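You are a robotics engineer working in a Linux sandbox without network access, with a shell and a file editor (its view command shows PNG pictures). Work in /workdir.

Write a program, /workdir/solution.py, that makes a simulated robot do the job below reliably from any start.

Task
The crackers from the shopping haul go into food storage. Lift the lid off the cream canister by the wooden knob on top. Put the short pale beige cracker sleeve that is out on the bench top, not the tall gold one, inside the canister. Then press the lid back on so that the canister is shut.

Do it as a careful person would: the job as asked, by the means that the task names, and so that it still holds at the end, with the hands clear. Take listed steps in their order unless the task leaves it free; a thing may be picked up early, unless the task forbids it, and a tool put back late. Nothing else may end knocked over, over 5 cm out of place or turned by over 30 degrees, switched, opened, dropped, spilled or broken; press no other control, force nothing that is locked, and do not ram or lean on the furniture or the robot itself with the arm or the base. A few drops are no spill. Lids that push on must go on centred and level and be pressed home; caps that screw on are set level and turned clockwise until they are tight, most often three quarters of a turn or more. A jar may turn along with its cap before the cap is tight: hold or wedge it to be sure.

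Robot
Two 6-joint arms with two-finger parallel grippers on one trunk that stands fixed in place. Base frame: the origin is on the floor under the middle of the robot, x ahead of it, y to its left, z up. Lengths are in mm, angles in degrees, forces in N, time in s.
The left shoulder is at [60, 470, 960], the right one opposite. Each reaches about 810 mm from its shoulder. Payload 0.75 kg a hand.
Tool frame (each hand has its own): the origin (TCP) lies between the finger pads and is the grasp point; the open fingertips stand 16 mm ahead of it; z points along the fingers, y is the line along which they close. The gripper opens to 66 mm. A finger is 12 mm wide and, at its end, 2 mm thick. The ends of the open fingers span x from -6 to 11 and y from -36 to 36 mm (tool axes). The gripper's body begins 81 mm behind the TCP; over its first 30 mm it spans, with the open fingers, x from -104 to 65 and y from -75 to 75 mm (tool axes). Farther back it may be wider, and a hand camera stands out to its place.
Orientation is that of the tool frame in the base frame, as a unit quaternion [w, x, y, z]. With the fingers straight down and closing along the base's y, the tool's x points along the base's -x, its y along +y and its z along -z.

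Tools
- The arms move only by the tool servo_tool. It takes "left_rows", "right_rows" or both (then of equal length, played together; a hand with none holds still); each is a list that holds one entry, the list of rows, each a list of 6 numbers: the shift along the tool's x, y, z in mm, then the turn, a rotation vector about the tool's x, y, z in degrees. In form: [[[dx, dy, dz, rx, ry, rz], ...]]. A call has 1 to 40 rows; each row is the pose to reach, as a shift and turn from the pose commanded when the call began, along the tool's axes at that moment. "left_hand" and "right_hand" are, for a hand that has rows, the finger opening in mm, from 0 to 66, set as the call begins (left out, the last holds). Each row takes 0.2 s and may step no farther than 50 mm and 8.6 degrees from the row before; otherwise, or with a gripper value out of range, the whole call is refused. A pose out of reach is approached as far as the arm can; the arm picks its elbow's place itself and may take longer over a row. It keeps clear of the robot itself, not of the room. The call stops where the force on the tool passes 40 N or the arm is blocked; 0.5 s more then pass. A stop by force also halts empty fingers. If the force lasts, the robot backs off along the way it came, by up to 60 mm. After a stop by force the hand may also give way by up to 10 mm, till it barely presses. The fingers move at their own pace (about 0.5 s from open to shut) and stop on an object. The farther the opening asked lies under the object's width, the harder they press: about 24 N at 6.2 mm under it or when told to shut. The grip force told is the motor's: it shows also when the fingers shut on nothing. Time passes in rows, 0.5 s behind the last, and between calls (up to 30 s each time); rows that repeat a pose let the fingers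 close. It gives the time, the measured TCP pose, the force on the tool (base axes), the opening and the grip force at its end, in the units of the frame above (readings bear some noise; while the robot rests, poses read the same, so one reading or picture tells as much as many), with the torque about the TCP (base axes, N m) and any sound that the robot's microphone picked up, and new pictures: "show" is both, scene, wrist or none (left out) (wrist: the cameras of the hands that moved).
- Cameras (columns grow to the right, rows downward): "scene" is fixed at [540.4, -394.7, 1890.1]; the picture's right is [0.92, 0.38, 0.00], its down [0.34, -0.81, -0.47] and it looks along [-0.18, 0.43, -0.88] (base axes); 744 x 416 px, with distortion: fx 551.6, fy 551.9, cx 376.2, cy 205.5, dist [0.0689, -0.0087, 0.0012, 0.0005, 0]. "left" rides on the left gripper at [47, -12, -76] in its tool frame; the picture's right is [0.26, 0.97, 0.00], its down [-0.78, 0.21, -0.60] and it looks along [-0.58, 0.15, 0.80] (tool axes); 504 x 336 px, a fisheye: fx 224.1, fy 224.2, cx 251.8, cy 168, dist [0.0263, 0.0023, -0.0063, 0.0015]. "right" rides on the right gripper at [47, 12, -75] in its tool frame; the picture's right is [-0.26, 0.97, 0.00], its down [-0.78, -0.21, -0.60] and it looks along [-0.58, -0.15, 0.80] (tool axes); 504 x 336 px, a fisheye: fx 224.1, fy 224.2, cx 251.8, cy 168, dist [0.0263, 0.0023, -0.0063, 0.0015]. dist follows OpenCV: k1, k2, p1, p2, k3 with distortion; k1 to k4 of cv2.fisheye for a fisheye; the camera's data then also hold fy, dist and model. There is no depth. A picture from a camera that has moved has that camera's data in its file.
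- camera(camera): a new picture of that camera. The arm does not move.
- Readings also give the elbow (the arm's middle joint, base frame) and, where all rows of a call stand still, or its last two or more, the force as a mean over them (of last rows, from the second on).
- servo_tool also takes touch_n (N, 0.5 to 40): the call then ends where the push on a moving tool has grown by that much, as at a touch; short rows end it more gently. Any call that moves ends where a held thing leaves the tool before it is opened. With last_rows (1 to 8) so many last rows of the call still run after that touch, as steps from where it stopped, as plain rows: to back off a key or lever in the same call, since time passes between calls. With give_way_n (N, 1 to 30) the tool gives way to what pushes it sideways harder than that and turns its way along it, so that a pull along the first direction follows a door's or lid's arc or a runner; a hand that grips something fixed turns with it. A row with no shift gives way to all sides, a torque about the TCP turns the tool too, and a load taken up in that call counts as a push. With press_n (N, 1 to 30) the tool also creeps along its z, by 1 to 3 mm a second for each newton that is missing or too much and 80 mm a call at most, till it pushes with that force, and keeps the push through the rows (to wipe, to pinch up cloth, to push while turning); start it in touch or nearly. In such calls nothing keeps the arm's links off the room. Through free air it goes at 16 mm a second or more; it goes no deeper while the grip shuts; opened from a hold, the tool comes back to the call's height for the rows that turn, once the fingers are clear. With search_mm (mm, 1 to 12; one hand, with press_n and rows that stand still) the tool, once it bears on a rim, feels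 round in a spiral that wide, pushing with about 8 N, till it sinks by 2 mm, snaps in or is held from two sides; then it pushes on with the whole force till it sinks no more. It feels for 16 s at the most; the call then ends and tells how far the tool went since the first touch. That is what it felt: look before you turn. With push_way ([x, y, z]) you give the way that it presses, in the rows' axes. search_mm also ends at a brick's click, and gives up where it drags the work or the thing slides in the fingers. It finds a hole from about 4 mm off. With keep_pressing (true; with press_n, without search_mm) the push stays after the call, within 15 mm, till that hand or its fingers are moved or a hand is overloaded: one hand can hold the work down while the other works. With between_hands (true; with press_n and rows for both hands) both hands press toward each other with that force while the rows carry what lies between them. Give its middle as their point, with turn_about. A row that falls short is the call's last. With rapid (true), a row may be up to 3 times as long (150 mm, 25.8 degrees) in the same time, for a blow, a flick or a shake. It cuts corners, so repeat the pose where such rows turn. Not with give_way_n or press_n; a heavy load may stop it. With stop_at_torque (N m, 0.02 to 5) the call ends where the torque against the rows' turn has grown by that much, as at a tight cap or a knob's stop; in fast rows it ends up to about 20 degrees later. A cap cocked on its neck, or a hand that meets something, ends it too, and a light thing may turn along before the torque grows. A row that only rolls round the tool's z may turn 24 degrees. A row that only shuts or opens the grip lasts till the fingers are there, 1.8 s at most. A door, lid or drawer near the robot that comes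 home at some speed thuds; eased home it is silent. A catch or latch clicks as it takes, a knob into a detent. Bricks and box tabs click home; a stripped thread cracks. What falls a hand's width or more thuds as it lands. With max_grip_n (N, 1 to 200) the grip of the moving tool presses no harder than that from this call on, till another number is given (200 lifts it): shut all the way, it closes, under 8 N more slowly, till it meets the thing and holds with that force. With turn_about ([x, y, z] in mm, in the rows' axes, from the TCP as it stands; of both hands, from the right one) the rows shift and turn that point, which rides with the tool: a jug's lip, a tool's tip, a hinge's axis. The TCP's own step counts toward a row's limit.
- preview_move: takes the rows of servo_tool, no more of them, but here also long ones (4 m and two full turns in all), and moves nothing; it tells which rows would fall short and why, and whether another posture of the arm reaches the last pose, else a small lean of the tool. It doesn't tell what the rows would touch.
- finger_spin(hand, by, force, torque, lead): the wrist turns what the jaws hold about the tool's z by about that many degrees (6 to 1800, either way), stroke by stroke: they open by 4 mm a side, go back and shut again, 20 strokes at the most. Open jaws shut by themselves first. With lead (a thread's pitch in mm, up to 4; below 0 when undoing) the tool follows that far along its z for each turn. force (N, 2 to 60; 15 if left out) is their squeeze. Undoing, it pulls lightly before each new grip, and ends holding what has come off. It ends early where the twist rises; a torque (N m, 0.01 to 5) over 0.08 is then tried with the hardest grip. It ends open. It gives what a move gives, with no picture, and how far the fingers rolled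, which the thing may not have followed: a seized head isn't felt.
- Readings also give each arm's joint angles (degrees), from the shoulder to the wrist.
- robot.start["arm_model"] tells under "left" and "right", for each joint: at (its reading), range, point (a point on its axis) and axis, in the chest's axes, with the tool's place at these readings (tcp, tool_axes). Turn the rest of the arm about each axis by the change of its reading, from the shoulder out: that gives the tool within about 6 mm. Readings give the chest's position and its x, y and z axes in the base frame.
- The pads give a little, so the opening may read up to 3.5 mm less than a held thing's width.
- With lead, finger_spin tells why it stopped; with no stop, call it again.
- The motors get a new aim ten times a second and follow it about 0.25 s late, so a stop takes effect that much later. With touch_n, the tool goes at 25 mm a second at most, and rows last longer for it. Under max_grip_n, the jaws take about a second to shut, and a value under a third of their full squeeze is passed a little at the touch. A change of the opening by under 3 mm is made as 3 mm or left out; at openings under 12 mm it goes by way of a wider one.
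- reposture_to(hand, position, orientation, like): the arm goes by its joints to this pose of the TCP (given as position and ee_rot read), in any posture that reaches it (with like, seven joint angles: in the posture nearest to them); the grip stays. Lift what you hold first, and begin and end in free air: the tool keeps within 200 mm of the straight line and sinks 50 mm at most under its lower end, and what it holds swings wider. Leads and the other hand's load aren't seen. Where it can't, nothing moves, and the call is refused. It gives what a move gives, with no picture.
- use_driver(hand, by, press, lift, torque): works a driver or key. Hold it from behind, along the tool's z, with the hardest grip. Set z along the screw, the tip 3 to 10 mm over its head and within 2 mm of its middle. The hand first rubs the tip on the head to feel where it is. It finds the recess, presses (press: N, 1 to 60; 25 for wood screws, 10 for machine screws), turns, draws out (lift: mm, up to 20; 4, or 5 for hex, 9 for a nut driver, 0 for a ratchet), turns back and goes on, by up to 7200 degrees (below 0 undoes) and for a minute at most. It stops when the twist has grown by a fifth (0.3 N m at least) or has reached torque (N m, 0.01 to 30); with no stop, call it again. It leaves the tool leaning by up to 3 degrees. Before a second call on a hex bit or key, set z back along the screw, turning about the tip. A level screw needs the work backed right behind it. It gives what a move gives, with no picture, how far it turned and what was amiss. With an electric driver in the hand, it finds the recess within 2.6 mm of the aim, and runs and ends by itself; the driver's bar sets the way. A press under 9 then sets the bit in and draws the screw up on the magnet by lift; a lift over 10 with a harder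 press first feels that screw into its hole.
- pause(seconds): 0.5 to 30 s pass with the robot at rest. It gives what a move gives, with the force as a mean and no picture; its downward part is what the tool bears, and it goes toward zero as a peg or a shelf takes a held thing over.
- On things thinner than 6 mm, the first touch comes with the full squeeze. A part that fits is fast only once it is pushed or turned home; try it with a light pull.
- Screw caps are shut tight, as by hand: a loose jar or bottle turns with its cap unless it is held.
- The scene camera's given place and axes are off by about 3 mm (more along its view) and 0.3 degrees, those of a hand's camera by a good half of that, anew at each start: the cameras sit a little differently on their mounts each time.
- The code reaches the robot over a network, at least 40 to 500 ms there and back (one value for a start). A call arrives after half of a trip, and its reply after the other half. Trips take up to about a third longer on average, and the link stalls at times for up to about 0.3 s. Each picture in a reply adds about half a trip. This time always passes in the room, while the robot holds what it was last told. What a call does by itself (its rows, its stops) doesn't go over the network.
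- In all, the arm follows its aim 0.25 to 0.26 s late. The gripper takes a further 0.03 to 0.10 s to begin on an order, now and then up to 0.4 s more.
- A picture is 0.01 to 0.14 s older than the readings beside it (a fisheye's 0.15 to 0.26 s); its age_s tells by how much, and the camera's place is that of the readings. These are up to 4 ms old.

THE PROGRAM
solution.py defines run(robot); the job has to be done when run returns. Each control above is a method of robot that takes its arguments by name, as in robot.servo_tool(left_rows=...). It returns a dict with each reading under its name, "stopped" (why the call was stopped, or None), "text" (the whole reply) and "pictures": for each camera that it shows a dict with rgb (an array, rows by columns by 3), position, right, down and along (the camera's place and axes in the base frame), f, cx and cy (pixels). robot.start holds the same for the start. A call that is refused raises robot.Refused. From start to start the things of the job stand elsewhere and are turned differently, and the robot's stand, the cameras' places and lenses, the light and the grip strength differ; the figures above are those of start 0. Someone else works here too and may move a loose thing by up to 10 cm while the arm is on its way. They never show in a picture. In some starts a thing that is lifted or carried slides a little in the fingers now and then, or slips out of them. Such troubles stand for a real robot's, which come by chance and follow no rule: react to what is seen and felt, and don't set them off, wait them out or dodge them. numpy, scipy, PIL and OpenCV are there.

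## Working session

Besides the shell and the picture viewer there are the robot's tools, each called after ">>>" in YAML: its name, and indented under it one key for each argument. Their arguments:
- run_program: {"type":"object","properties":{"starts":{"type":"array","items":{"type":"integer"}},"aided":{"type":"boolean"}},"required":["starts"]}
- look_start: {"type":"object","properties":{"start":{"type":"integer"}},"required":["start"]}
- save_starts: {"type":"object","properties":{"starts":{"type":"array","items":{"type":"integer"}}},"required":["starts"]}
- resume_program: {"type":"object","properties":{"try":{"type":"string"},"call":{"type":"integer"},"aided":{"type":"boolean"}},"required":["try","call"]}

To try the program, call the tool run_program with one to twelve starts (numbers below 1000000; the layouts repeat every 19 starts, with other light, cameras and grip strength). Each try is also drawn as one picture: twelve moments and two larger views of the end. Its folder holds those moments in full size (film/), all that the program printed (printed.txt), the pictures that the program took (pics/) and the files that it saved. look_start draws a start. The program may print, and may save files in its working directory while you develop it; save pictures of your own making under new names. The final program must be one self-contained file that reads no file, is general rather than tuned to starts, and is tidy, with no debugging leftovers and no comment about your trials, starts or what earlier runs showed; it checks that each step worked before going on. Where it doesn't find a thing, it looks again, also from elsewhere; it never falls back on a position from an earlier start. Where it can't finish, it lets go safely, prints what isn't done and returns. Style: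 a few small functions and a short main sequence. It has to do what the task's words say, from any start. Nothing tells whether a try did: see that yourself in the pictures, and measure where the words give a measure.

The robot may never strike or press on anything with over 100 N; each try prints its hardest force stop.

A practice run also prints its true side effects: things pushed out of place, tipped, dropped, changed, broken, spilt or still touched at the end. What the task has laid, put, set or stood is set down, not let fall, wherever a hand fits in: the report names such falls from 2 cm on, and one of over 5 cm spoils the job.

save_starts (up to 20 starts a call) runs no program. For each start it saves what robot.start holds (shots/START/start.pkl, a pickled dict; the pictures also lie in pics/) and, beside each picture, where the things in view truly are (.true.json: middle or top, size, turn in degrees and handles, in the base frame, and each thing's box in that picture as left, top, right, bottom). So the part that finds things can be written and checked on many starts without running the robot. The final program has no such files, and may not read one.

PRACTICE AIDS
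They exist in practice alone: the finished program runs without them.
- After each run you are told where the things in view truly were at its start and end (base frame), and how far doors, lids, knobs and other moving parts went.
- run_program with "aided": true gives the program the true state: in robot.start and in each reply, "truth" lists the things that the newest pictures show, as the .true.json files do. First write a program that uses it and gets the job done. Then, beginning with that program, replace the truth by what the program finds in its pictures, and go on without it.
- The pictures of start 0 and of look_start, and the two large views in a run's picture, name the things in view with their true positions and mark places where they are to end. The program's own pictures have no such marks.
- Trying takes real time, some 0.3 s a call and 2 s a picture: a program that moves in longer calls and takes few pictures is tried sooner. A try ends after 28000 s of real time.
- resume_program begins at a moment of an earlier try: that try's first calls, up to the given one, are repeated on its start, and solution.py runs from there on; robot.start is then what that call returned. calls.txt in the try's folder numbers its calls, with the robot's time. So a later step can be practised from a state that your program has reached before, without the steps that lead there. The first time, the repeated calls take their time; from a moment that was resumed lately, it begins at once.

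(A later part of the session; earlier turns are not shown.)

```bash
cd /workdir; ls; wc -l job.py; cat job.py
```

```text
__pycache__
an_f3.py
an_fric.py
an_fric2.py
an_pose.py
an_pose2.py
arm.py
calib.py
core.py
dev.py
devrun.py
dv.py
exp1.py
exp2.py
fric.npy
job.py
kin.py
kin2.py
mov.py
pics
pics.py
runs
see.py
shots
solution.py
spy.py
start0
t_col.py
t_edge.py
t_find.py
t_free.py
t_plan.py
view
vis.py
801 job.py
"""Takes the lid off the canister, stands the short cracker sleeve inside and presses the lid back on.

Lengths are in mm, angles in degrees, in the robot's base frame.
"""
import re
from dataclasses import dataclass, field, replace
from itertools import product

import cv2
import numpy as np
from scipy.spatial.transform import Rotation

UP = np.array([0.0, 0.0, 1.0])
BENCH = 860.0      # height of the bench top
HIGH = 1130.0      # from this height on, an empty hand is clear of the things
RIM = 135.0        # the canister's height
SEATED = 121.0     # the lid's lower edge over the canister's foot, when shut
OPEN = 66


class Setback(Exception):
    """A step did not work: back off, look again and start it over."""


# ---------------------------------------------------------------- geometry and shapes

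def unit(v):
    return v / np.linalg.norm(v, axis=-1, keepdims=True)


def turn(degrees):
    return Rotation.from_rotvec(degrees, degrees=True).as_matrix()


def rotvec(matrix):
    return Rotation.from_matrix(matrix).as_rotvec(degrees=True)


def heading(degrees):
    return turn(UP * degrees)[:, 0]


def bearing(v):
    return np.degrees(np.arctan2(v[1], v[0]))


def apart(a, b):
    """Distance as seen from above."""
    return np.linalg.norm((a - b)[..., :2], axis=-1)


def at_height(pos, z):
    return np.array([pos[0], pos[1], z])


def plane(centre, half, cell):
    """A level square grid of points."""
    x, y = np.meshgrid(*[np.arange(-half, half + 1, cell)] * 2, indexing="ij")
    return centre + np.dstack([x, y, 0 * x])


def between(start, end, count):
    """Poses on the straight way from one pose (position, rotation) to another."""
    share = np.arange(1, count + 1)[:, None] / count
    return start[0] + share * (end[0] - start[0]), turn(share * rotvec(end[1] @ start[1].T)) @ start[1]


def lathe(*rings):
    """The corners of a round body, from (radius, height) pairs."""
    a = (np.arange(48) + 0.5) * np.pi / 24
    return np.vstack([np.c_[r * np.cos(a), r * np.sin(a), np.full(48, z)] for r, z in rings])


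@dataclass(eq=False)
class Shape:
    """What a thing looks like. The origin is under its middle."""
    name: str
    radius: float
    height: float
    top: np.ndarray           # the border of its top face
    parts: list               # (convex body, number of outline points, height up to which they count)
    yaws: range = range(1)


def box_shape(name, length, width, height):
    ring = lathe((3, 0))
    foot = ring + np.sign(ring) * [length / 2 - 3, width / 2 - 3, 0]
    top = foot + UP * height
    parts = [(np.vstack([foot, top]), 80, np.inf), (top, 50, np.inf)]
    return Shape(name, np.hypot(length, width) / 2, height, top, parts, range(0, 180, 10))


KNOB = lathe((6.4, 33.5), (9.6, 35.9), (10.45, 38.8), (9.6, 41.7), (6.4, 44.1))
CAP = lathe((55.7, 0), (55.7, 14.5), (54.7, 17), (51, 20.3), (8, 23))
MOUTH = lathe((51.7, RIM))
LID = Shape("lid", 56, 44, lathe((55.3, 15)), [(CAP, 80, np.inf), (KNOB, 30, np.inf)])
CANISTER = Shape("canister", 56, RIM, MOUTH, [(lathe((51, 0), (53, 2.5), (53, RIM)), 60, RIM - 15), (MOUTH, 80, np.inf)])
SLEEVE = box_shape("short sleeve", 47.3, 43.3, 118.5)
TALL = box_shape("tall sleeve", 45.6, 36.2, 197.5)


@dataclass
class Thing:
    shape: Shape
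    pos: np.ndarray
    rot: np.ndarray = field(default_factory=lambda: np.eye(3))
    score: float = 0.0        # the share of its visible outline that lay on edges
    seen: float = 0.0         # the share of its outline that was visible

    def place(self, points):
        return points @ self.rot.T + self.pos

    def turned(self, rot, pivot):
        return replace(self, pos=pivot + rot @ (self.pos - pivot), rot=rot @ self.rot)

    def righting(self):
        """The rotation that would stand it upright."""
        return turn(np.degrees(np.cross(self.rot[:, 2], UP)))

    def merit(self):
        return self.score * self.seen ** 0.15


# ---------------------------------------------------------------- seeing

def sample(image, uv):
    flat = uv.reshape(-1, uv.shape[-2], 2).astype(np.float32)
    return cv2.remap(image, flat, None, cv2.INTER_LINEAR).reshape(uv.shape[:-1] + image.shape[2:])


class View:
    """A picture with its camera. clear marks the pixels that can show the bench or things."""

    def __init__(self, pic):
        self.pic = pic
        self.eye = np.array(pic["position"], float)
        self.axes = np.array([pic["right"], pic["down"], pic["along"]], float)
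        self.lab = cv2.cvtColor(cv2.GaussianBlur(pic["rgb"].astype(np.float32) / 255, (0, 0), 0.9), cv2.COLOR_RGB2Lab)
        self.tone = self.lab * np.float32([0.4, 1.3, 1.0])
        self.clear = np.ones(self.lab.shape[:2], np.float32)
        self.on_hand = pic["model"] == "fisheye"

    def project(self, points):
        c = (points - self.eye) @ self.axes.T
        k, r = self.pic["dist"], np.hypot(c[..., 0], c[..., 1]) + 1e-9
        if self.on_hand:
            t = np.minimum(np.arctan2(r, c[..., 2]), 1.6)
            xy = c[..., :2] * (t * np.polyval([k[3], k[2], k[1], k[0], 1], t * t) / r)[..., None]
        else:
            x, y = c[..., 0] / c[..., 2], c[..., 1] / c[..., 2]
            s = x * x + y * y
            g = np.polyval([k[4], k[1], k[0], 1], np.minimum(s, 1.5))
            xy = np.stack([x * g + 2 * k[2] * x * y + k[3] * (s + 2 * x * x),
                           y * g + 2 * k[3] * x * y + k[2] * (s + 2 * y * y)], -1)
        return xy * [self.pic["f"], self.pic["fy"]] + [self.pic["cx"], self.pic["cy"]]

    def shows(self, uv):
        return sample(self.clear, uv) > 0.99

    def colour(self, points):
        return np.median(sample(self.lab, self.project(points)), axis=0)

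    def hide(self, thing):
        hull = cv2.convexHull(self.project(thing.place(thing.shape.parts[0][0])).astype(np.int32))
        cv2.fillConvexPoly(self.clear, hull, 0)
        cv2.polylines(self.clear, [hull], True, 0, 9)


def outline(body, eye, count):
    """Evenly spread points, with tangents, on a convex body's outline as seen from eye."""
    rays = body - eye
    ahead = unit(rays.mean(0))
    flat = (rays @ np.linalg.svd(ahead[None])[2][1:].T) / (rays @ ahead)[:, None]
    ring = cv2.convexHull(flat.astype(np.float32), returnPoints=False).ravel()
    ring = np.r_[ring, ring[0]]
    run = np.r_[0, np.cumsum(np.linalg.norm(np.diff(flat[ring], axis=0), axis=1))]
    at = (np.arange(count) + np.array([[0.5], [0.7], [0.3]])) * run[-1] / count
    points, after, before = np.stack([np.interp(at, run, body[ring, i]) for i in range(3)], -1)
    return points, unit(after - before)


def trace(view, thing):
    """The outline points and tangents of all parts of a thing."""
    traced = []
    for body, count, limit in thing.shape.parts:
        points, tangents = outline(thing.place(body), view.eye, count)
        traced.append(np.hstack([points, tangents])[(points - thing.pos) @ thing.rot[:, 2] < limit])
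    return np.hsplit(np.vstack(traced), 2)


def edges(view, points, tangents, reach):
    """For each outline point: the way across it, how far off an edge lies, how clear that is, and if the point shows."""
    uv = view.project(points)
    normal = unit((view.project(points + 0.1 * tangents) - uv)[:, ::-1] * [1, -1] + 1e-12)
    steps = np.arange(-reach - 1, reach + 1.01, 0.5)
    line = uv[:, None] + steps[:, None] * normal[:, None]
    profile = sample(view.tone, line)
    usable = view.shows(line)
    slope = np.linalg.norm(profile[:, 2:] - profile[:, :-2], axis=2) * usable[:, 2:] * usable[:, :-2]
    peak = (slope[:, 1:-1] >= slope[:, 2:]) & (slope[:, 1:-1] >= slope[:, :-2])
    merit = peak * slope[:, 1:-1] / (slope[:, 1:-1] + 1.0) * (1 - 0.5 * (steps[2:-2] / reach) ** 2)
    best = merit.argmax(1)
    a, b, c = (slope[np.arange(len(uv)), best + i] for i in range(3))
    miss = np.clip(steps[best + 2] + 0.25 * (c - a) / np.maximum(2 * b - a - c, 1e-6), -reach, reach)
    seen = usable[:, np.abs(steps) <= 1.5].all(1)
    strength = np.clip((b - 0.25) / 0.5, 0, 1) * (merit.max(1) > 0) * (np.minimum(a, c) > 0) * seen
    return normal, miss, strength, seen


def fit(view, thing, rise, tilt, reaches=(12, 8, 6, 4, 3, 2, 2)):
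    """Moves a thing till its outline lies on the picture's edges. rise and tilt say how freely."""
    slack = [10, 10, rise, tilt, tilt, 10 if len(thing.shape.yaws) > 1 else 0.01]
    moved, prior = np.zeros(6), np.diag(1 / np.square(slack))
    for reach in reaches:
        points, tangents = trace(view, thing)
        normal, miss, strength, seen = edges(view, points, tangents, reach)
        pivot = points.mean(0)
        motions = np.array([a + 0 * points for a in np.eye(3)] + [np.cross(np.radians(a), points - pivot) for a in np.eye(3)])
        slopes = ((view.project(points + 0.1 * motions) - view.project(points)) * normal).sum(2).T * 10
        step = np.zeros(6)
        for width in (1.0, 0.6, 0.35, 0.25):
            weighed = slopes.T * strength / (1 + ((miss - slopes @ step) / (width * reach)) ** 2) ** 2
            step = np.linalg.solve(weighed @ slopes + prior, weighed @ miss - prior @ moved)
        score = (strength * (np.abs(miss - slopes @ step) < 1.0)).sum() / max(seen.sum(), 1)
        thing, moved = thing.turned(turn(step[3:]), pivot), moved + step
        thing = replace(thing, pos=thing.pos + step[:3], score=score, seen=seen.mean())
    return thing


def guesses(view, shape, centre, half, count):
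    """Poses around centre, at its height, where the picture has edges like the shape's top face."""
    cell, pad = 3, 24
    grid = plane(centre, half + cell * pad, cell)
    uv = view.project(grid + UP * shape.top[0, 2])
    dx, dy = np.gradient(sample(view.tone, uv), axis=(0, 1))
    clear = cv2.erode(sample(view.clear, uv), np.ones((3, 3)))
    slopes = [np.linalg.norm(dx * np.cos(a) + dy * np.sin(a), axis=2) * clear for a in np.arange(12) * np.pi / 12]
    ridges = [(slopes[i] - slopes[i - 6]) / (slopes[i] + 1.0) for i in range(12)]
    size, votes = len(grid) - 2 * pad, []
    for yaw in shape.yaws:
        points, tangents = outline(shape.top @ turn(UP * yaw).T, UP * 1e4, 32)
        ways = np.round(bearing(tangents.T) / 15 + 6).astype(int) % 12
        cells = np.round(points / cell).astype(int) + pad
        votes.append(sum(ridges[way][i:i + size, j:j + size] for way, (i, j, _) in zip(ways, cells)))
    best, yaws = np.max(votes, axis=0), np.argmax(votes, axis=0)
    peaks = sorted(np.argwhere((best == cv2.dilate(best, np.ones((7, 7)))) & (best > 3)), key=lambda p: -best[tuple(p)])
    return [Thing(shape, grid[i + pad, j + pad], turn(UP * shape.yaws[yaws[i, j]])) for i, j in peaks[:count]]


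def convincing(view, thing):
    """Enough of the outline fits, and the colours are right."""
    if thing.seen < 0.25:
        return False
    if thing.shape is LID:
        knob = view.colour(thing.place(lathe((4, 42))))
        return thing.score > 0.6 and knob[2] > 14 and knob[1] > 3 and knob[1] > view.colour(thing.place(CAP * [0.7, 0.7, 1]))[1] + 3
    if thing.shape is CANISTER:
        return thing.score > 0.65 and view.colour(thing.place(lathe((46, RIM))))[0] < 60
    return thing.score > 0.75 and view.colour(thing.place(thing.shape.top * [0.6, 0.6, 1]))[0] > 45


def recognise(view, centre):
    """The things of the job that a picture shows; where two explain the same place, the better one."""
    found = []
    for shape, lift in ((LID, SEATED), (LID, 0), (CANISTER, 0), (SLEEVE, 0), (TALL, 0)):
        for guess in guesses(view, shape, at_height(centre, BENCH + lift), 500, 10):
            thing = fit(view, guess, 8, 4, (8, 6, 4, 3, 2, 2)) if view.on_hand else fit(view, guess, 3, 0.3, (4, 3, 2, 2))
            if convincing(view, thing):
                thing = thing.turned(thing.righting(), view.eye)
                if abs(thing.pos[2] - guess.pos[2]) < 30:
                    found.append(replace(thing, pos=at_height(thing.pos, guess.pos[2])))
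    things = {}
    for thing in sorted(found, key=Thing.merit, reverse=True):
        if all(apart(thing.pos, other.pos) > 0.8 * (thing.shape.radius + other.shape.radius) + 15 for other in things.values()):
            things.setdefault(thing.shape, thing)
    return things


def bare_bench(view, grid):
    """For each point of a 5 mm grid on the bench around the canister: how far it is from anything but plain bench."""
    rough = np.linalg.norm(np.dstack(np.gradient(cv2.GaussianBlur(view.tone, (0, 0), 0.8), axis=(0, 1))), axis=2)
    uv = view.project(grid)
    rough, shown = sample(cv2.dilate(rough, np.ones((3, 3))), uv), view.shows(uv)
    around = shown & (np.abs(apart(grid, grid.mean((0, 1))) - 100) < 25)
    if around.sum() < 100:
        return np.zeros(shown.shape)
    lab = sample(cv2.GaussianBlur(view.lab, (0, 0), 2), uv)
    tint = 100 * lab[..., 1:] / (lab[..., :1] + 16)
    alike = np.linalg.norm(tint - np.median(tint[around], axis=0), axis=2) < 5
    smooth = (shown & alike & (rough < 0.35 + 1.8 * np.percentile(rough[around], 30))).astype(np.uint8)
    _, patches = cv2.connectedComponents(cv2.morphologyEx(smooth, cv2.MORPH_OPEN, np.ones((5, 5))), connectivity=4)
    bench = (patches == np.bincount(patches[around], weights=patches[around] > 0).argmax()) & (patches > 0)
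    return 5 * cv2.distanceTransform(np.pad(bench, 1).astype(np.uint8), cv2.DIST_L2, 5)[1:-1, 1:-1] - 25 * view.on_hand


# ---------------------------------------------------------------- moving

LIMITS = np.array([[-120, 120], [-60, 72], [24, 150], [-120, 120], [12, 116], [-168, 168]])
ROW_STEPS = np.array([3.4, 3.4, 5.4, 8, 8, 8])      # what each joint alone may turn in one row


def hand_rot(azimuth, lean):
    """The hand leaning from straight down towards azimuth, its camera on top and looking down."""
    side = heading(azimuth - 90)
    ahead = turn(side * lean) @ -UP
    return np.column_stack([np.cross(side, ahead), side, ahead])


def leeway(joints):
    """Degrees left to the nearest joint limit."""
    return min((joints - LIMITS[:, 0]).min(), (LIMITS[:, 1] - joints).min())


class Arm:
    """pos is the TCP as read; rot is its orientation, corrected by twist from what the hand's camera saw."""

    def __init__(self, robot, side):
        self.robot, self.side = robot, side
        model = robot.start["arm_model"][side]
        corners = np.array([model["point"][1], model["point"][3], model["point"][5], model["tcp"]])
        self.shoulder = corners[0] + robot.start["chest position"]
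        self.links = np.linalg.norm(np.diff(corners, axis=0), axis=1)
        self.twist, self.lag, self.learnt = np.eye(3), np.zeros(6), np.zeros((2, 6))
        self.blind, self.sounds = {}, []
        self.held, self.trail = None, []
        self.read(robot.start)
< truncated lines 363-527 >
...held = in_hand(self.thing, pos, rot)
            self.margin = min(self.margin, margin(self.arm, [(pos, rot)] + route(self, held), obstacles, held))
        return self


def best(plans):
    return max((plan for plan in plans if plan and plan.margin > 3), key=Plan.merit, default=None)


def lid_grips(arms, lid):
    for arm, offset, lean in product(arms, (22, -22, 40, -40), (32, 42, 55)):
        yield Plan(arm, lid, bearing(lid.pos - arm.shoulder) + offset, lean, 1.5)


def sleeve_grips(arms, sleeve, depth):
    for arm, face, lean in product(arms, range(0, 360, 90), (20, 30, 42, 55)):
        azimuth = bearing(sleeve.rot[:, 0]) + face
        if heading(azimuth) @ heading(bearing(sleeve.pos - arm.shoulder)) > 0.2:
            yield Plan(arm, sleeve, azimuth, lean, depth)


def shifting_route(plan, held):
    """Up, across to just over the goal, turning by the plan's swing."""
    start, rot = plan.thing.pos, plan.grip()[1]
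    z = max(start[2], plan.goal[2]) + (42 if held.shape is LID else 20)
    turned = turn(UP * plan.swing) @ rot
    return [carrying(held, at_height(start, z), rot), carrying(held, at_height(plan.goal, z), turned),
            carrying(held, plan.goal + UP * 16, turned)]


def stowing_route(plan, held):
    """Up, tipped by the plan's swing to ease the reach, to where the canister shows, and over its mouth."""
    start, rot = plan.thing.pos, plan.grip()[1]
    tipped, over = turn(heading(plan.azimuth - 90) * plan.swing) @ rot, plan.goal + UP * (RIM + 23 + 0.4 * plan.swing)
    return [carrying(held, start + UP * 50, rot), carrying(held, at_height(start, over[2]), tipped),
            carrying(held, over - 80 * heading(plan.azimuth), tipped), carrying(held, over, tipped)]


def stowing_plan(arms, sleeve, canister, obstacles):
    plans = []
    for grip, tip in product(sleeve_grips(arms, sleeve, 11), (0, 16)):
        plan = replace(grip, goal=canister.pos, swing=tip).rate(stowing_route, obstacles + [canister])
        if plan.margin > 0:
            pos, rot = plan.grip(replace(sleeve, pos=canister.pos + UP * 70))
            plan.margin = min(plan.margin, margin(plan.arm, [(pos, rot), (pos - UP * 60, rot)], obstacles))
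            plans.append(plan)
    return best(plans)


# ---------------------------------------------------------------- the job

class Job:
    def __init__(self, robot):
        self.robot = robot
        self.arms = [Arm(robot, "left"), Arm(robot, "right")]
        self.things, self.views, self.relayed = {}, [], False

    def others(self, *shapes):
        return [thing for shape, thing in self.things.items() if shape not in shapes]

    @staticmethod
    def post(arm, inward=20, out=260, azimuth=20):
        """A pose at the arm's own side from which its camera overlooks the bench."""
        way = -np.sign(arm.shoulder[1]) * inward
        return at_height(arm.shoulder + out * heading(way), HIGH + 60), hand_rot(way + azimuth, 45)

    def park(self):
        for arm in self.arms:
            if np.linalg.norm(arm.pos - self.post(arm)[0]) > 25:
                arm.travel(*self.post(arm))

    def look_around(self):
        self.park()
        yield View(self.robot.camera(camera="scene")["pictures"]["scene"])
        for arm in self.arms:
            yield arm.view()
        for inward, out in ((40, 380), (55, 480), (25, 420)):
            for arm in self.arms:
                arm.travel(*self.post(arm, inward, out))
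                view = arm.view()
                self.park()
                yield view

    def survey(self, *wanted):
        """Looks, from more and more places, till the wanted things are found."""
        found, self.views = {}, []
        for view in self.look_around():
            self.views.append(view)
            if not all(shape in found for shape in wanted) or TALL not in {**found, **self.things}:
                found = {**recognise(view, np.array([500.0, 0, BENCH])), **found}
            if LID in found and found[LID].pos[2] > BENCH + SEATED / 2:
                found[CANISTER] = Thing(CANISTER, found[LID].pos - UP * SEATED)
            if len(self.views) >= 3 and all(shape in found for shape in wanted) and (TALL in {**found, **self.things} or len(self.views) > 5):
                break
        self.things.update(found)
        for shape in wanted:
            if shape not in found:
                raise Setback(f"the {shape.name} was not found")

    def free_spots(self, radius, near):
        """Places on bare bench with room for this radius, nearest to near first."""
        grid = plane(at_height(self.things[CANISTER].pos, BENCH), 340, 5)
        room = np.max([bare_bench(view, grid) for view in self.views], axis=0)[::4, ::4]
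        spots = grid[::4, ::4][room > radius]
        return spots[np.argsort(apart(spots, near) - 2 * np.minimum(room[room > radius], radius + 25))]

    def track(self, arm, thing, half=0, tilt=0.3):
        """Finds a thing again with the hand's camera, within half of where it was, and levels the hand by it."""
        view = arm.view()
        if arm.held:
            view.hide(self.check_hold(arm, view))
        fits = [fit(view, guess, 8, tilt) for guess in [thing] + guesses(view, thing.shape, thing.pos, half + 15, 6)]
        fits = [t for t in fits if convincing(view, t) and abs(t.pos[2] - thing.pos[2]) < 35]
        if not fits:
            raise Setback(f"the {thing.shape.name} is not where it was")
        return arm.level(max(fits, key=Thing.merit))

    def check_hold(self, arm, view=None):
        """Checks that the thing is still in the fingers, and measures how it sits there."""
        if arm.width < 12:
            raise Setback(f"the {arm.held.shape.name} is not in the fingers")
        view = view or arm.view()
        expected = replace(arm.held, pos=arm.pos + arm.rot @ arm.held.pos, rot=arm.rot @ arm.held.rot)
        thing = max((fit(view, replace(expected, pos=expected.pos - UP * slid), 8, 3) for slid in (0, 10)), key=Thing.merit)
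        if thing.score < 0.6:
            return expected
        arm.held = in_hand(thing, arm.pos, arm.rot)
        return thing

    def pick(self, plan):
        """Goes to the thing by sight, step by step, and grips it."""
        arm, planned = plan.arm, plan.grip()
        arm.travel(*lookout(*planned))
        thing = self.track(arm, plan.thing, 120, 4)
        if apart(thing.pos, plan.thing.pos) > 30 or np.linalg.norm(rotvec(plan.grip(thing)[1] @ planned[1].T)) > 15:
            self.things[thing.shape] = replace(thing, pos=at_height(thing.pos, plan.thing.pos[2]))
            raise Setback(f"the {thing.shape.name} has moved")
        for lift in (45, 45, 0, 0):
            pos, rot = plan.grip(thing)
            if np.linalg.norm(arm.pos - pos - UP * lift) > (5 if lift else 2.5):
                arm.settle(pos + UP * lift, rot)
                thing = self.track(arm, thing, 0, 2 if thing.shape is LID else 0.3)
        if np.linalg.norm(arm.pos - plan.grip(thing)[0]) > 7:
            raise Setback(f"the fingers did not get round the {thing.shape.name}")
        arm.trail = [(arm.pos, arm.rot)]
        arm.fingers(0)
        arm.held, plan.thing = in_hand(thing, arm.pos, arm.rot), thing
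        arm.blind.pop(round(arm.width / 22), None)
        self.check_hold(arm)

    def carry(self, arm, *poses):
        for pos, rot in poses:
            arm.trail.append((arm.pos, arm.rot))
            arm.line(pos, rot, step=min(15, 2 + np.linalg.norm(pos - arm.pos) / 8))
            if arm.width < 12:
                raise Setback(f"the {arm.held.shape.name} slipped out of the fingers")

    def withdraw(self, arm):
        """Lets go, and goes up and back."""
        arm.held = None
        if arm.width < OPEN - 3:
            arm.fingers(OPEN)
        if arm.pos[2] < HIGH - 15:
            arm.line(at_height(arm.pos, min(arm.pos[2] + 45, HIGH)), arm.rot, step=8)
            arm.line(*lookout(arm.pos, arm.rot))

    def shift(self, plan):
        """Takes a thing and sets it down on the bench at the plan's goal."""
        arm, rise = plan.arm, plan.goal[2] - plan.thing.pos[2]
        self.pick(plan)
        plan.goal = at_height(plan.goal, plan.thing.pos[2] + rise)
        self.carry(arm, *shifting_route(plan, arm.held))
        self.check_hold(arm)
        arm.line(*carrying(arm.held, plan.goal - UP * 5, arm.rot), step=3, touching=True)
        self.withdraw(arm)

    def back_off(self):
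        """After a setback: what is still held goes back where it was taken, and the hands go clear."""
        for arm in self.arms:
            while arm.held and arm.trail and arm.width > 12:
                arm.line(*arm.trail.pop(), step=8, touching=True)
            self.withdraw(arm)

    def take_lid_off(self):
        self.survey(LID, CANISTER)
        lid = self.things[LID]
        if lid.pos[2] > BENCH + SEATED / 2:
            nearest = min(self.arms, key=lambda arm: apart(arm.shoulder, lid.pos))
            aside = lid.pos + 170 * np.sign(nearest.shoulder[1]) * heading(90)
            spots = [spot for spot in self.free_spots(LID.radius + 12, aside) if apart(spot, lid.pos) > 150][:40:4]
            plan = best(replace(grip, goal=spot).rate(shifting_route, self.others(LID, CANISTER))
                        for spot in spots for grip in lid_grips([nearest], lid))
            if not plan:
                raise Setback("there is no way to put the lid aside")
            self.shift(plan)
            return False
        return True

    def relay_plan(self, sleeve, canister):
        """A move of the sleeve over the bench to where a hand can take it on into the canister."""
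        obstacles, options = self.others(SLEEVE, CANISTER), []
        taker = min(self.arms, key=lambda arm: apart(arm.shoulder, canister.pos))
        near = canister.pos + 140 * unit(sleeve.pos - canister.pos) + 70 * unit(taker.shoulder - canister.pos)
        spots = [spot for spot in self.free_spots(SLEEVE.radius + 12, near) if apart(spot, canister.pos) > 110][:30]
        for spot, swing in product(spots, range(-45, 45, 15)):
            onward = stowing_plan([taker], Thing(SLEEVE, spot, turn(UP * swing) @ sleeve.rot), canister, obstacles)
            if onward:
                options.append((onward.merit(), spot, swing))
        plans = [(merit, best(replace(grip, goal=spot, swing=swing).rate(shifting_route, obstacles + [canister])
                              for grip in sleeve_grips(self.arms, sleeve, 20)))
                 for merit, spot, swing in sorted(options, key=lambda option: -option[0])[:25]]
        return max(((merit + plan.merit(), plan) for merit, plan in plans if plan), key=lambda pair: pair[0], default=(0, None))[1]

    def stow(self, plan, canister):
        arm = plan.arm
        self.pick(plan)
        self.carry(arm, *stowing_route(plan, arm.held)[:3])
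        canister = self.track(arm, canister, 120)
        plan.goal, rot = canister.pos, plan.grip()[1]
        self.carry(arm, stowing_route(plan, arm.held)[3], carrying(arm.held, canister.pos + UP * 70, rot))
        canister = self.track(arm, canister)
        pos, _ = carrying(arm.held, canister.pos + 8 * heading(plan.azimuth), rot)
        fingers_at_rim = canister.pos[2] + RIM - 31 + 0.6 * plan.lean
        arm.line(at_height(pos, max(pos[2], fingers_at_rim)), rot, step=5, touching=True)
        arm.held = None
        arm.fingers(arm.width + 8)
        arm.line(arm.pos + UP * 45, rot, step=6)
        self.withdraw(arm)

    def put_sleeve_in(self):
        self.survey(CANISTER, SLEEVE)
        sleeve, canister = self.things[SLEEVE], self.things[CANISTER]
        if apart(sleeve.pos, canister.pos) < 35:
            return True
        direct = stowing_plan(self.arms, sleeve, canister, self.others(SLEEVE, CANISTER))
        relay = None if direct and (direct.merit() > 12 or self.relayed) else self.relay_plan(sleeve, canister)
        if relay:
            self.relayed = True
            self.shift(relay)
        elif direct:
            self.stow(direct, canister)
        else:
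            raise Setback("there is no way to bring the sleeve to the canister")
        return False

    def press_lid_on(self):
        self.survey(LID, CANISTER)
        lid, canister = self.things[LID], self.things[CANISTER]
        plan = best(replace(grip, goal=canister.pos + UP * SEATED).rate(shifting_route, self.others(LID, CANISTER))
                    for grip in lid_grips(self.arms, lid))
        if not plan:
            raise Setback("there is no way to bring the lid to the canister")
        arm, (pos, rot) = plan.arm, plan.grip(Thing(LID, plan.goal))
        arm.travel(*lookout(pos, rot))
        canister = self.track(arm, canister, 120, 4)
        for lift in (60, 25):
            arm.settle(canister.pos + UP * (SEATED + 42 + lift), rot)
            canister = self.track(arm, canister)
        twist = arm.twist
        self.withdraw(arm)
        self.pick(plan)
        plan.goal = canister.pos + UP * SEATED
        self.carry(arm, shifting_route(plan, arm.held)[0])
        arm.rot, arm.twist = twist @ arm.twist.T @ arm.rot, twist
        self.carry(arm, carrying(arm.held, plan.goal + UP * 42 - 75 * heading(plan.azimuth), rot))
        if apart(self.track(arm, canister, 120).pos, canister.pos) > 10:
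            raise Setback("the canister has moved")
        rot = turn(np.degrees(np.cross(rot @ arm.held.rot[:, 2], UP))) @ rot
        self.carry(arm, carrying(arm.held, plan.goal + UP * 42, rot))
        arm.trail.append((arm.pos, arm.rot))
        self.check_hold(arm)
        pos, _ = carrying(arm.held, plan.goal, rot)
        arm.settle(pos + UP * 19, rot, within=0.8, tries=6)
        arm.sounds.clear()
        for lift in (10, 2, -5, -10):
            arm.line(pos + UP * lift, rot, step=2, touching=True)
            if "snap" in arm.sounds:
                break
            if lift < 5 and arm.pos[2] > pos[2] + 9:
                raise Setback("the lid came down on the rim")
        if "snap" not in arm.sounds:
            raise Setback("the lid did not snap home")
        self.withdraw(arm)
        return arm.sounds[-1] == "snap"


def persist(job, step, rounds=8):
    """Repeats a step till it reports its work done. Returns None then, else the last trouble."""
    trouble = "it could not be confirmed"
    for _ in range(rounds):
        try:
            if step():
                return None
        except (Setback, job.robot.Refused) as setback:
            trouble = str(setback)
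            print("Starting over:", trouble)
            job.back_off()
    return trouble


def run(robot):
    job = Job(robot)
    steps = [("taking the lid off", job.take_lid_off),
             ("putting the sleeve in", job.put_sleeve_in),
             ("pressing the lid on", job.press_lid_on)]
    for number, (name, step) in enumerate(steps):
        trouble = persist(job, step)
        if trouble:
            print("Not done:", ", ".join(name for name, _ in steps[number:]), "-", trouble)
            break
    job.park()
```

```bash
cd /workdir; cat devrun.py; cat spy.py; cat pics.py; cat t_free.py; cat t_find.py; cat dv.py; cat solution.py
```

```text
import importlib,pickle,time,sys,traceback
import numpy as np
import job as J
from spy import Spy
np.set_printoptions(precision=1,suppress=True,linewidth=200)
def run(robot,entry=None):
    robot=Spy(robot);ev=[]
    def T():
        o=''
        for n,k in (('lid','lid'),('canister','can'),('chicken cracker sleeve','slv')):
            t=robot.truth(n)
            if t: o+=' %s %d,%d,%d/%d'%(k,*t['centre'],t['tilt'])
        return o and ' |'+o
    def P(*a): print('%3d'%(len(robot.log)-1),*a,T())
    def th(t): return '%s %s r%s %.2f/%.2f'%(t.shape.name,t.pos,J.rotvec(t.rot),t.score,t.seen)
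    def wrap(cls,name,after):
        f=getattr(cls,name)
        def g(*a,**k):
            t0=time.process_time()
            r=f(*a,**k);after(r,time.process_time()-t0,*a,**k);return r
        setattr(cls,name,g)
    def view(v,dt,arm): ev.append((len(robot.log)-1,'view',arm.twist.copy(),arm.pos.copy(),v.clear>0.5))
    wrap(J.Arm,'view',view)
    wrap(J.Arm,'level',lambda r,dt,arm,t:(P('   see',th(t),'tcp',arm.pos),ev.append((len(robot.log)-1,'see',t.shape.name,t.pos,t.rot))))
    wrap(J.Job,'check_hold',lambda r,dt,job,arm,v=None:P('   held',th(r),'in hand',arm.held.pos,'w',arm.width))
    wrap(J.Job,'survey',lambda r,dt,job,*w:P('survey %d views %.1fs'%(len(job.views),dt),'; '.join('%s %s %.2f'%(t.shape.name[:5],t.pos.round().astype(int),t.score) for t in job.things.values())))
    f=J.Job.pick
    def pick(job,p,*a,**k):
        P('PICK',p.arm.side,p.thing.shape.name,'az %.0f lean %.0f swing %.0f merit %.1f'%(p.azimuth,p.lean,p.swing,p.merit()),'goal',p.goal);return f(job,p,*a,**k)
    J.Job.pick=pick
    def line(r,dt,arm,pos,rot,step=15,touching=False):
        if touching or arm.held is not None and step==8: P('   %s'%('touch' if touching else 'settle'),'err',arm.pos-pos,'w',arm.width,arm.sounds[-1:])
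    wrap(J.Arm,'line',line)
    g=J.Job.back_off
    def back(job): P('BACK OFF',robot.log[-1].get('heard'));return g(job)
    J.Job.back_off=back
    try: (entry or J.run)(robot)
    finally:
        P('end');robot.save();pickle.dump(ev,open('ev.pkl','wb'))
import pickle
class Spy:
    def __init__(s,r): s.r=r;s.start=r.start;s.log=[r.start];s.Refused=r.Refused
    def __getattr__(s,n):
        def f(**k):
            o=getattr(s.r,n)(**k);o['call']=n;o['args']=k;s.log.append(o);return o
        return f
    def save(s): pickle.dump(s.log,open('log.pkl','wb'))
    def truth(s,name):
        for l in s.log[::-1]:
            for t in l.get('truth',[]) or []:
                if t['name']==name and (name!='lid' or t['size'][0]>105 and t['size'][0]<118 and t['size'][2]>40): return t
import sys,pickle,cv2
from vis import sheet
L=pickle.load(open(sys.argv[1]+'/log.pkl','rb'));ims=[]
idx=[int(x) for x in sys.argv[3:]] or range(len(L))
for i in idx:
    for c,p in (L[i].get('pictures') or {}).items():
        im=p['rgb'][:,:,::-1].copy()
        if c=='scene': im=cv2.resize(im,(504,282))
        cv2.putText(im,f'{i} {c}',(5,20),0,.6,(0,0,255),2);ims.append(im)
sheet(ims,int(sys.argv[2]),'view/a.png')
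import pickle,sys
from job import *
from vis import sheet
from dv import shot
import dv
def pic(v,c):
    grid=plane(c,340,5);room=bare_bench(v,grid)
    im=sample(v.pic['rgb'],v.project(grid))[:,:,::-1].copy()
    m=room>-25*v.on_hand
    im[m]=im[m]*[.6,1,.6];m=room>44;im[m]=im[m]*[1,1,.3]
    return cv2.resize(im[::-1,::-1],None,fx=1.6,fy=1.6)
if __name__=='__main__':
    ims=[]
    for i in range(19):
        s,T=shot(i);ims.append(pic(View(s['pictures']['scene']),T[dv.LID]-UP*121))
    sheet(ims,7,'view/a.png')
from dv import *
for i in range(19):
    s,T=shot(i);v=View(s['pictures']['scene'])
    for sh,p in T.items():
        t0=time.time()
        g=guesses(v,sh,np.array([500,0,p[2]]),550,12);t1=time.time()
        f=[fit(v,x,[8,8,3,.3,.3,10],(4,3,2,2)) for x in g]
        ok=[k for k,x in enumerate(f) if apart(x.pos,p)<10]
        bad=[x for x in f if apart(x.pos,p)>=10 and x.seen>.4]
        b=max(bad,key=lambda x:x.score)
        tr=fit(v,Thing(sh,p),[8,8,3,.3,.3,10],(4,3,2,2))
        print(i,'%-13s'%sh.name,'rank',ok,['%.2f/%.2f'%(f[k].score,f[k].seen) for k in ok],'true %.2f/%.2f'%(tr.score,tr.seen),tr.pos-p,'| bad %.2f/%.2f'%(b.score,b.seen),(b.pos-T[LID]).round(),'%.2fs %.2fs'%(t1-t0,time.time()-t1))
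import pickle,json,glob,time,sys
from see import *
import vis
from vis import sheet
np.set_printoptions(precision=1,suppress=True,linewidth=200)
NAMES={'lid':LID,'canister':CANISTER,'chicken cracker sleeve':SLEEVE,'butter cracker sleeve':TALL}
def shot(i):
    s=pickle.load(open(f'shots/{i}/start.pkl','rb'))
    t=json.load(open(glob.glob(f'shots/{i}/pics/*scene*.true.json')[0]))['things']
    c=np.array([x for x in t if x['name'] in('canister','lid')][0]['centre']);c[2]=860
    return s,{LID:c+[0,0,121],SLEEVE:c+[-20,200,0],TALL:c+[-10,370,0]}
def show(view,things,sc=1.5,label=None):
    im=vis.draw(view.pic,[],sc)
    for t in things:
        if t is None: continue
        for b,n in t.shape.parts:
            p,tn=outline(t.place(b),view.eye,n)
            nor,miss,st,seen=edges(view,p,tn,2)
            for u,m,s,e in zip((view.project(p)+.5)*sc-.5,miss,st,seen):
                if abs(u).max()<3000: cv2.circle(im,tuple(int(x) for x in np.round(u)),1,(255,128,0) if not e else (0,200,0) if s>.3 and abs(m)<1 else (0,0,255),-1)
    if label: cv2.putText(im,str(label),(5,22),0,.7,(0,0,255),2)
    return im
import sys
sys.path.insert(0,'/workdir')
from devrun import run
```

```bash
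cd /workdir; sed -n 345,545p job.py
```

```text
    def read(self, reply):
        self.pos = np.array(reply[self.side + "_position"])
        rot = Rotation.from_quat(np.roll(reply[self.side + "_ee_rot"], -1)).as_matrix()
        self.q, self.rot = self.inverse(self.pos, rot), self.twist @ rot
        self.width = reply[self.side + "_grip_width"]
        self.sounds += re.findall("pop|snap", str(reply.get("heard")))

    def friction(self, q):
        """By how much each joint ends beyond its aim, after falling and after rising."""
        out = apart(self.forward(q)[0], self.shoulder)
        return self.learnt + [[0.15, out / 240, 0.8, 0.3, 0.45, 0.3], [-0.15, -0.2, -0.3, -0.3, -0.1, -0.3]]

    def send(self, aims, **options):
        """Plays joint aims; the first is the one that the arm has now."""
        for first in range(0, len(aims) - 1, 40):
            pos, rot = self.forward(np.array(aims[first:first + 41]))
            rows = np.hstack([(pos[1:] - pos[0]) @ rot[0], rotvec(rot[0].T @ rot[1:])])
            reply = self.robot.servo_tool(**{self.side + "_rows": [rows.round(3).tolist()]}, **options)
            self.read(reply)
            if reply["stopped"]:
                self.learnt = np.zeros((2, 6))
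                self.lag = self.friction(self.q).mean(0)
                raise Setback(f"the {self.side} arm stopped: {reply['stopped']}")

    def follow(self, path, touching=False):
        """Runs through joint angles, aiming off by the joints' friction, which is learnt in free air."""
        if leeway(np.array(path)) < -10 and leeway(path[-1]) < leeway(self.q):
            raise Setback(f"a place is out of the {self.side} arm's reach")
        lag, way, mark, aims = self.lag, np.zeros(6), self.q, [self.q - self.lag]
        for q in path:
            going = np.abs(q - mark) > 0.08
            way, mark = np.where(going, np.sign(q - mark), way), np.where(going, q, mark)
            falling, rising = self.friction(q)
            lag = np.where(way < 0, falling, np.where(way > 0, rising, lag))
            count = int((np.abs(q - lag - aims[-1]) / ROW_STEPS).sum()) + 1
            aims += list(np.linspace(aims[-1], q - lag, count + 1)[1:])
        self.send(aims + aims[-1:] * 2)
        miss = self.q - path[-1]
        self.lag = lag + miss
        if not touching:
            self.learnt = np.clip(self.learnt + 0.6 * np.array([way < 0, way > 0]) * np.clip(miss, -1, 1), -1.5, 1.5)

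    def line(self, pos, rot, step=15, touching=False):
        count = int(max(np.linalg.norm(pos - self.pos) / step, np.linalg.norm(rotvec(rot @ self.rot.T)) / 3)) + 1
        places, rots = between((self.pos, self.rot), (pos, rot), count)
        self.follow(self.inverse(places, self.twist.T @ rots), touching)

    def settle(self, pos, rot, within=2.0, tries=3):
        for _ in range(tries):
            self.line(pos, rot, step=8)
            if np.linalg.norm((self.pos - pos) * [1, 1, 0.5]) < within:
                break

    def travel(self, pos, rot):
        """Goes by the joints: for the empty hand, high over the bench."""
        self.twist = np.eye(3)
        self.follow(np.linspace(self.q, self.inverse(pos, rot), 4)[1:])

    def fingers(self, opening):
        self.send([self.q - self.lag] * 7, **{self.side + "_hand": opening})

    def view(self):
        """The hand camera's picture. The fingers are what has been dark in all pictures with this opening."""
        view = View(self.robot.camera(camera=self.side)["pictures"][self.side])
        view.eye, view.axes = self.pos + self.twist @ (view.eye - self.pos), view.axes @ self.twist.T
        opening = round(self.width / 22)
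        self.blind[opening] = self.blind.get(opening, True) & (view.lab[..., 0] < 36)
        view.clear = 1 - cv2.dilate(self.blind[opening].astype(np.float32), np.ones((7, 7)))
        return view

    def level(self, thing):
        """Takes a thing just seen to stand truly upright, and corrects the hand's orientation by it."""
        fix = thing.righting()
        self.twist, self.rot = fix @ self.twist, fix @ self.rot
        return thing.turned(fix, self.pos)


# ---------------------------------------------------------------- planning

def hand_points(opening):
    """Points all over the fingers, the gripper's body and the wrist, in the tool frame."""
    fingers = [(x * (6 + 0.3 * s), y * (opening / 2 + 3 + 0.42 * s), 16 - s)
               for s in range(0, 97, 8) for x in (-1, 0, 1) for y in (-1, 1)]
    body = product(np.linspace(-104, 65, 9), np.linspace(-75, 75, 7), (-81, -135))
    return np.vstack([fingers, list(body), lathe((50, -170), (50, -220))[::4]])


def in_hand(thing, pos, rot):
    """A thing's pose in the frame of a hand at this pose."""
    return replace(thing, pos=rot.T @ (thing.pos - pos), rot=rot.T @ thing.rot)


def carrying(held, pos, rot):
    """The pose of a hand with this orientation that brings the foot of what it holds to pos."""
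    return pos - rot @ held.pos, rot


def lookout(pos, rot):
    """The pose from which a hand looks at what it will take at this pose."""
    return at_height(pos - 100 * heading(bearing(rot[:, 2])), HIGH), rot


def margin(arm, poses, obstacles, load=None):
    """How safe a way through hand poses is, in mm: from the obstacles, the bench and the joints' limits."""
    corners = np.array([p for p, _ in poses]), np.array([r for _, r in poses])
    if leeway(arm.inverse(*corners)) < 0:
        return -np.inf
    places, rots = map(np.concatenate, zip(*[between(a, b, 6) for a, b in zip(poses[:1] + poses, poses)]))
    points = hand_points(OPEN) @ rots.transpose(0, 2, 1) + places[:, None]
    gaps = [22, 10 + 2 * leeway(arm.inverse(places, rots)), points[..., 2].min() - BENCH]
    if load:
        points = np.hstack([points, load.place(load.shape.parts[0][0][::4]) @ rots.transpose(0, 2, 1) + places[:, None]])
    for thing in obstacles:
        gap = np.maximum(apart(points, thing.pos) - thing.shape.radius, points[..., 2] - thing.pos[2] - thing.shape.height)
        gaps.append(gap.min())
    return min(gaps)


@dataclass
class Plan:
    """Which hand takes a thing, how, and where it brings it."""
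    arm: Arm
    thing: Thing
    azimuth: float
    lean: float
    depth: float              # the TCP under the thing's top
    goal: np.ndarray = None
    swing: float = 0.0        # how far the thing is turned on the way, or tipped over the canister
    margin: float = 0.0

    def merit(self):
        return self.margin - 0.4 * abs(self.lean - 30) - 0.05 * abs(self.swing)

    def grip(self, thing=None):
        """The hand's pose on the thing, square to its faces if it has any."""
        thing, azimuth = thing or self.thing, self.azimuth
        if thing.shape is SLEEVE:
            azimuth += (bearing(thing.rot[:, 0]) - azimuth + 45) % 90 - 45
        return thing.pos + UP * (thing.shape.height - self.depth), hand_rot(azimuth, self.lean)

    def rate(self, route, obstacles):
        """Rates the way to the thing and on along route(plan, held)."""
        pos, rot = self.grip()
        self.margin = margin(self.arm, [lookout(pos, rot), (pos + UP * 45, rot), (pos, rot)], obstacles)
        if self.margin > 0:
            held = in_hand(self.thing, pos, rot)
            self.margin = min(self.margin, margin(self.arm, [(pos, rot)] + route(self, held), obstacles, held))
        return self


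def best(plans):
    return max((plan for plan in plans if plan and plan.margin > 3), key=Plan.merit, default=None)


def lid_grips(arms, lid):
    for arm, offset, lean in product(arms, (22, -22, 40, -40), (32, 42, 55)):
        yield Plan(arm, lid, bearing(lid.pos - arm.shoulder) + offset, lean, 1.5)


def sleeve_grips(arms, sleeve, depth):
    for arm, face, lean in product(arms, range(0, 360, 90), (20, 30, 42, 55)):
        azimuth = bearing(sleeve.rot[:, 0]) + face
        if heading(azimuth) @ heading(bearing(sleeve.pos - arm.shoulder)) > 0.2:
            yield Plan(arm, sleeve, azimuth, lean, depth)


def shifting_route(plan, held):
    """Up, across to just over the goal, turning by the plan's swing."""
    start, rot = plan.thing.pos, plan.grip()[1]
    z = max(start[2], plan.goal[2]) + (42 if held.shape is LID else 20)
    turned = turn(UP * plan.swing) @ rot
    return [carrying(held, at_height(start, z), rot), carrying(held, at_height(plan.goal, z), turned),
            carrying(held, plan.goal + UP * 16, turned)]


def stowing_route(plan, held):
    """Up, tipped by the plan's swing to ease the reach, to where the canister shows, and over its mouth."""
    start, rot = plan.thing.pos, plan.grip()[1]
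    tipped, over = turn(heading(plan.azimuth - 90) * plan.swing) @ rot, plan.goal + UP * (RIM + 23 + 0.4 * plan.swing)
    return [carrying(held, start + UP * 50, rot), carrying(held, at_height(start, over[2]), tipped),
            carrying(held, over - 80 * heading(plan.azimuth), tipped), carrying(held, over, tipped)]


def stowing_plan(arms, sleeve, canister, obstacles):
    plans = []
    for grip, tip in product(sleeve_grips(arms, sleeve, 11), (0, 16)):
        plan = replace(grip, goal=canister.pos, swing=tip).rate(stowing_route, obstacles + [canister])
        if plan.margin > 0:
            pos, rot = plan.grip(replace(sleeve, pos=canister.pos + UP * 70))
            plan.margin = min(plan.margin, margin(plan.arm, [(pos, rot), (pos - UP * 60, rot)], obstacles))
            plans.append(plan)
    return best(plans)


# ---------------------------------------------------------------- the job

class Job:
    def __init__(self, robot):
        self.robot = robot
        self.arms = [Arm(robot, "left"), Arm(robot, "right")]
```

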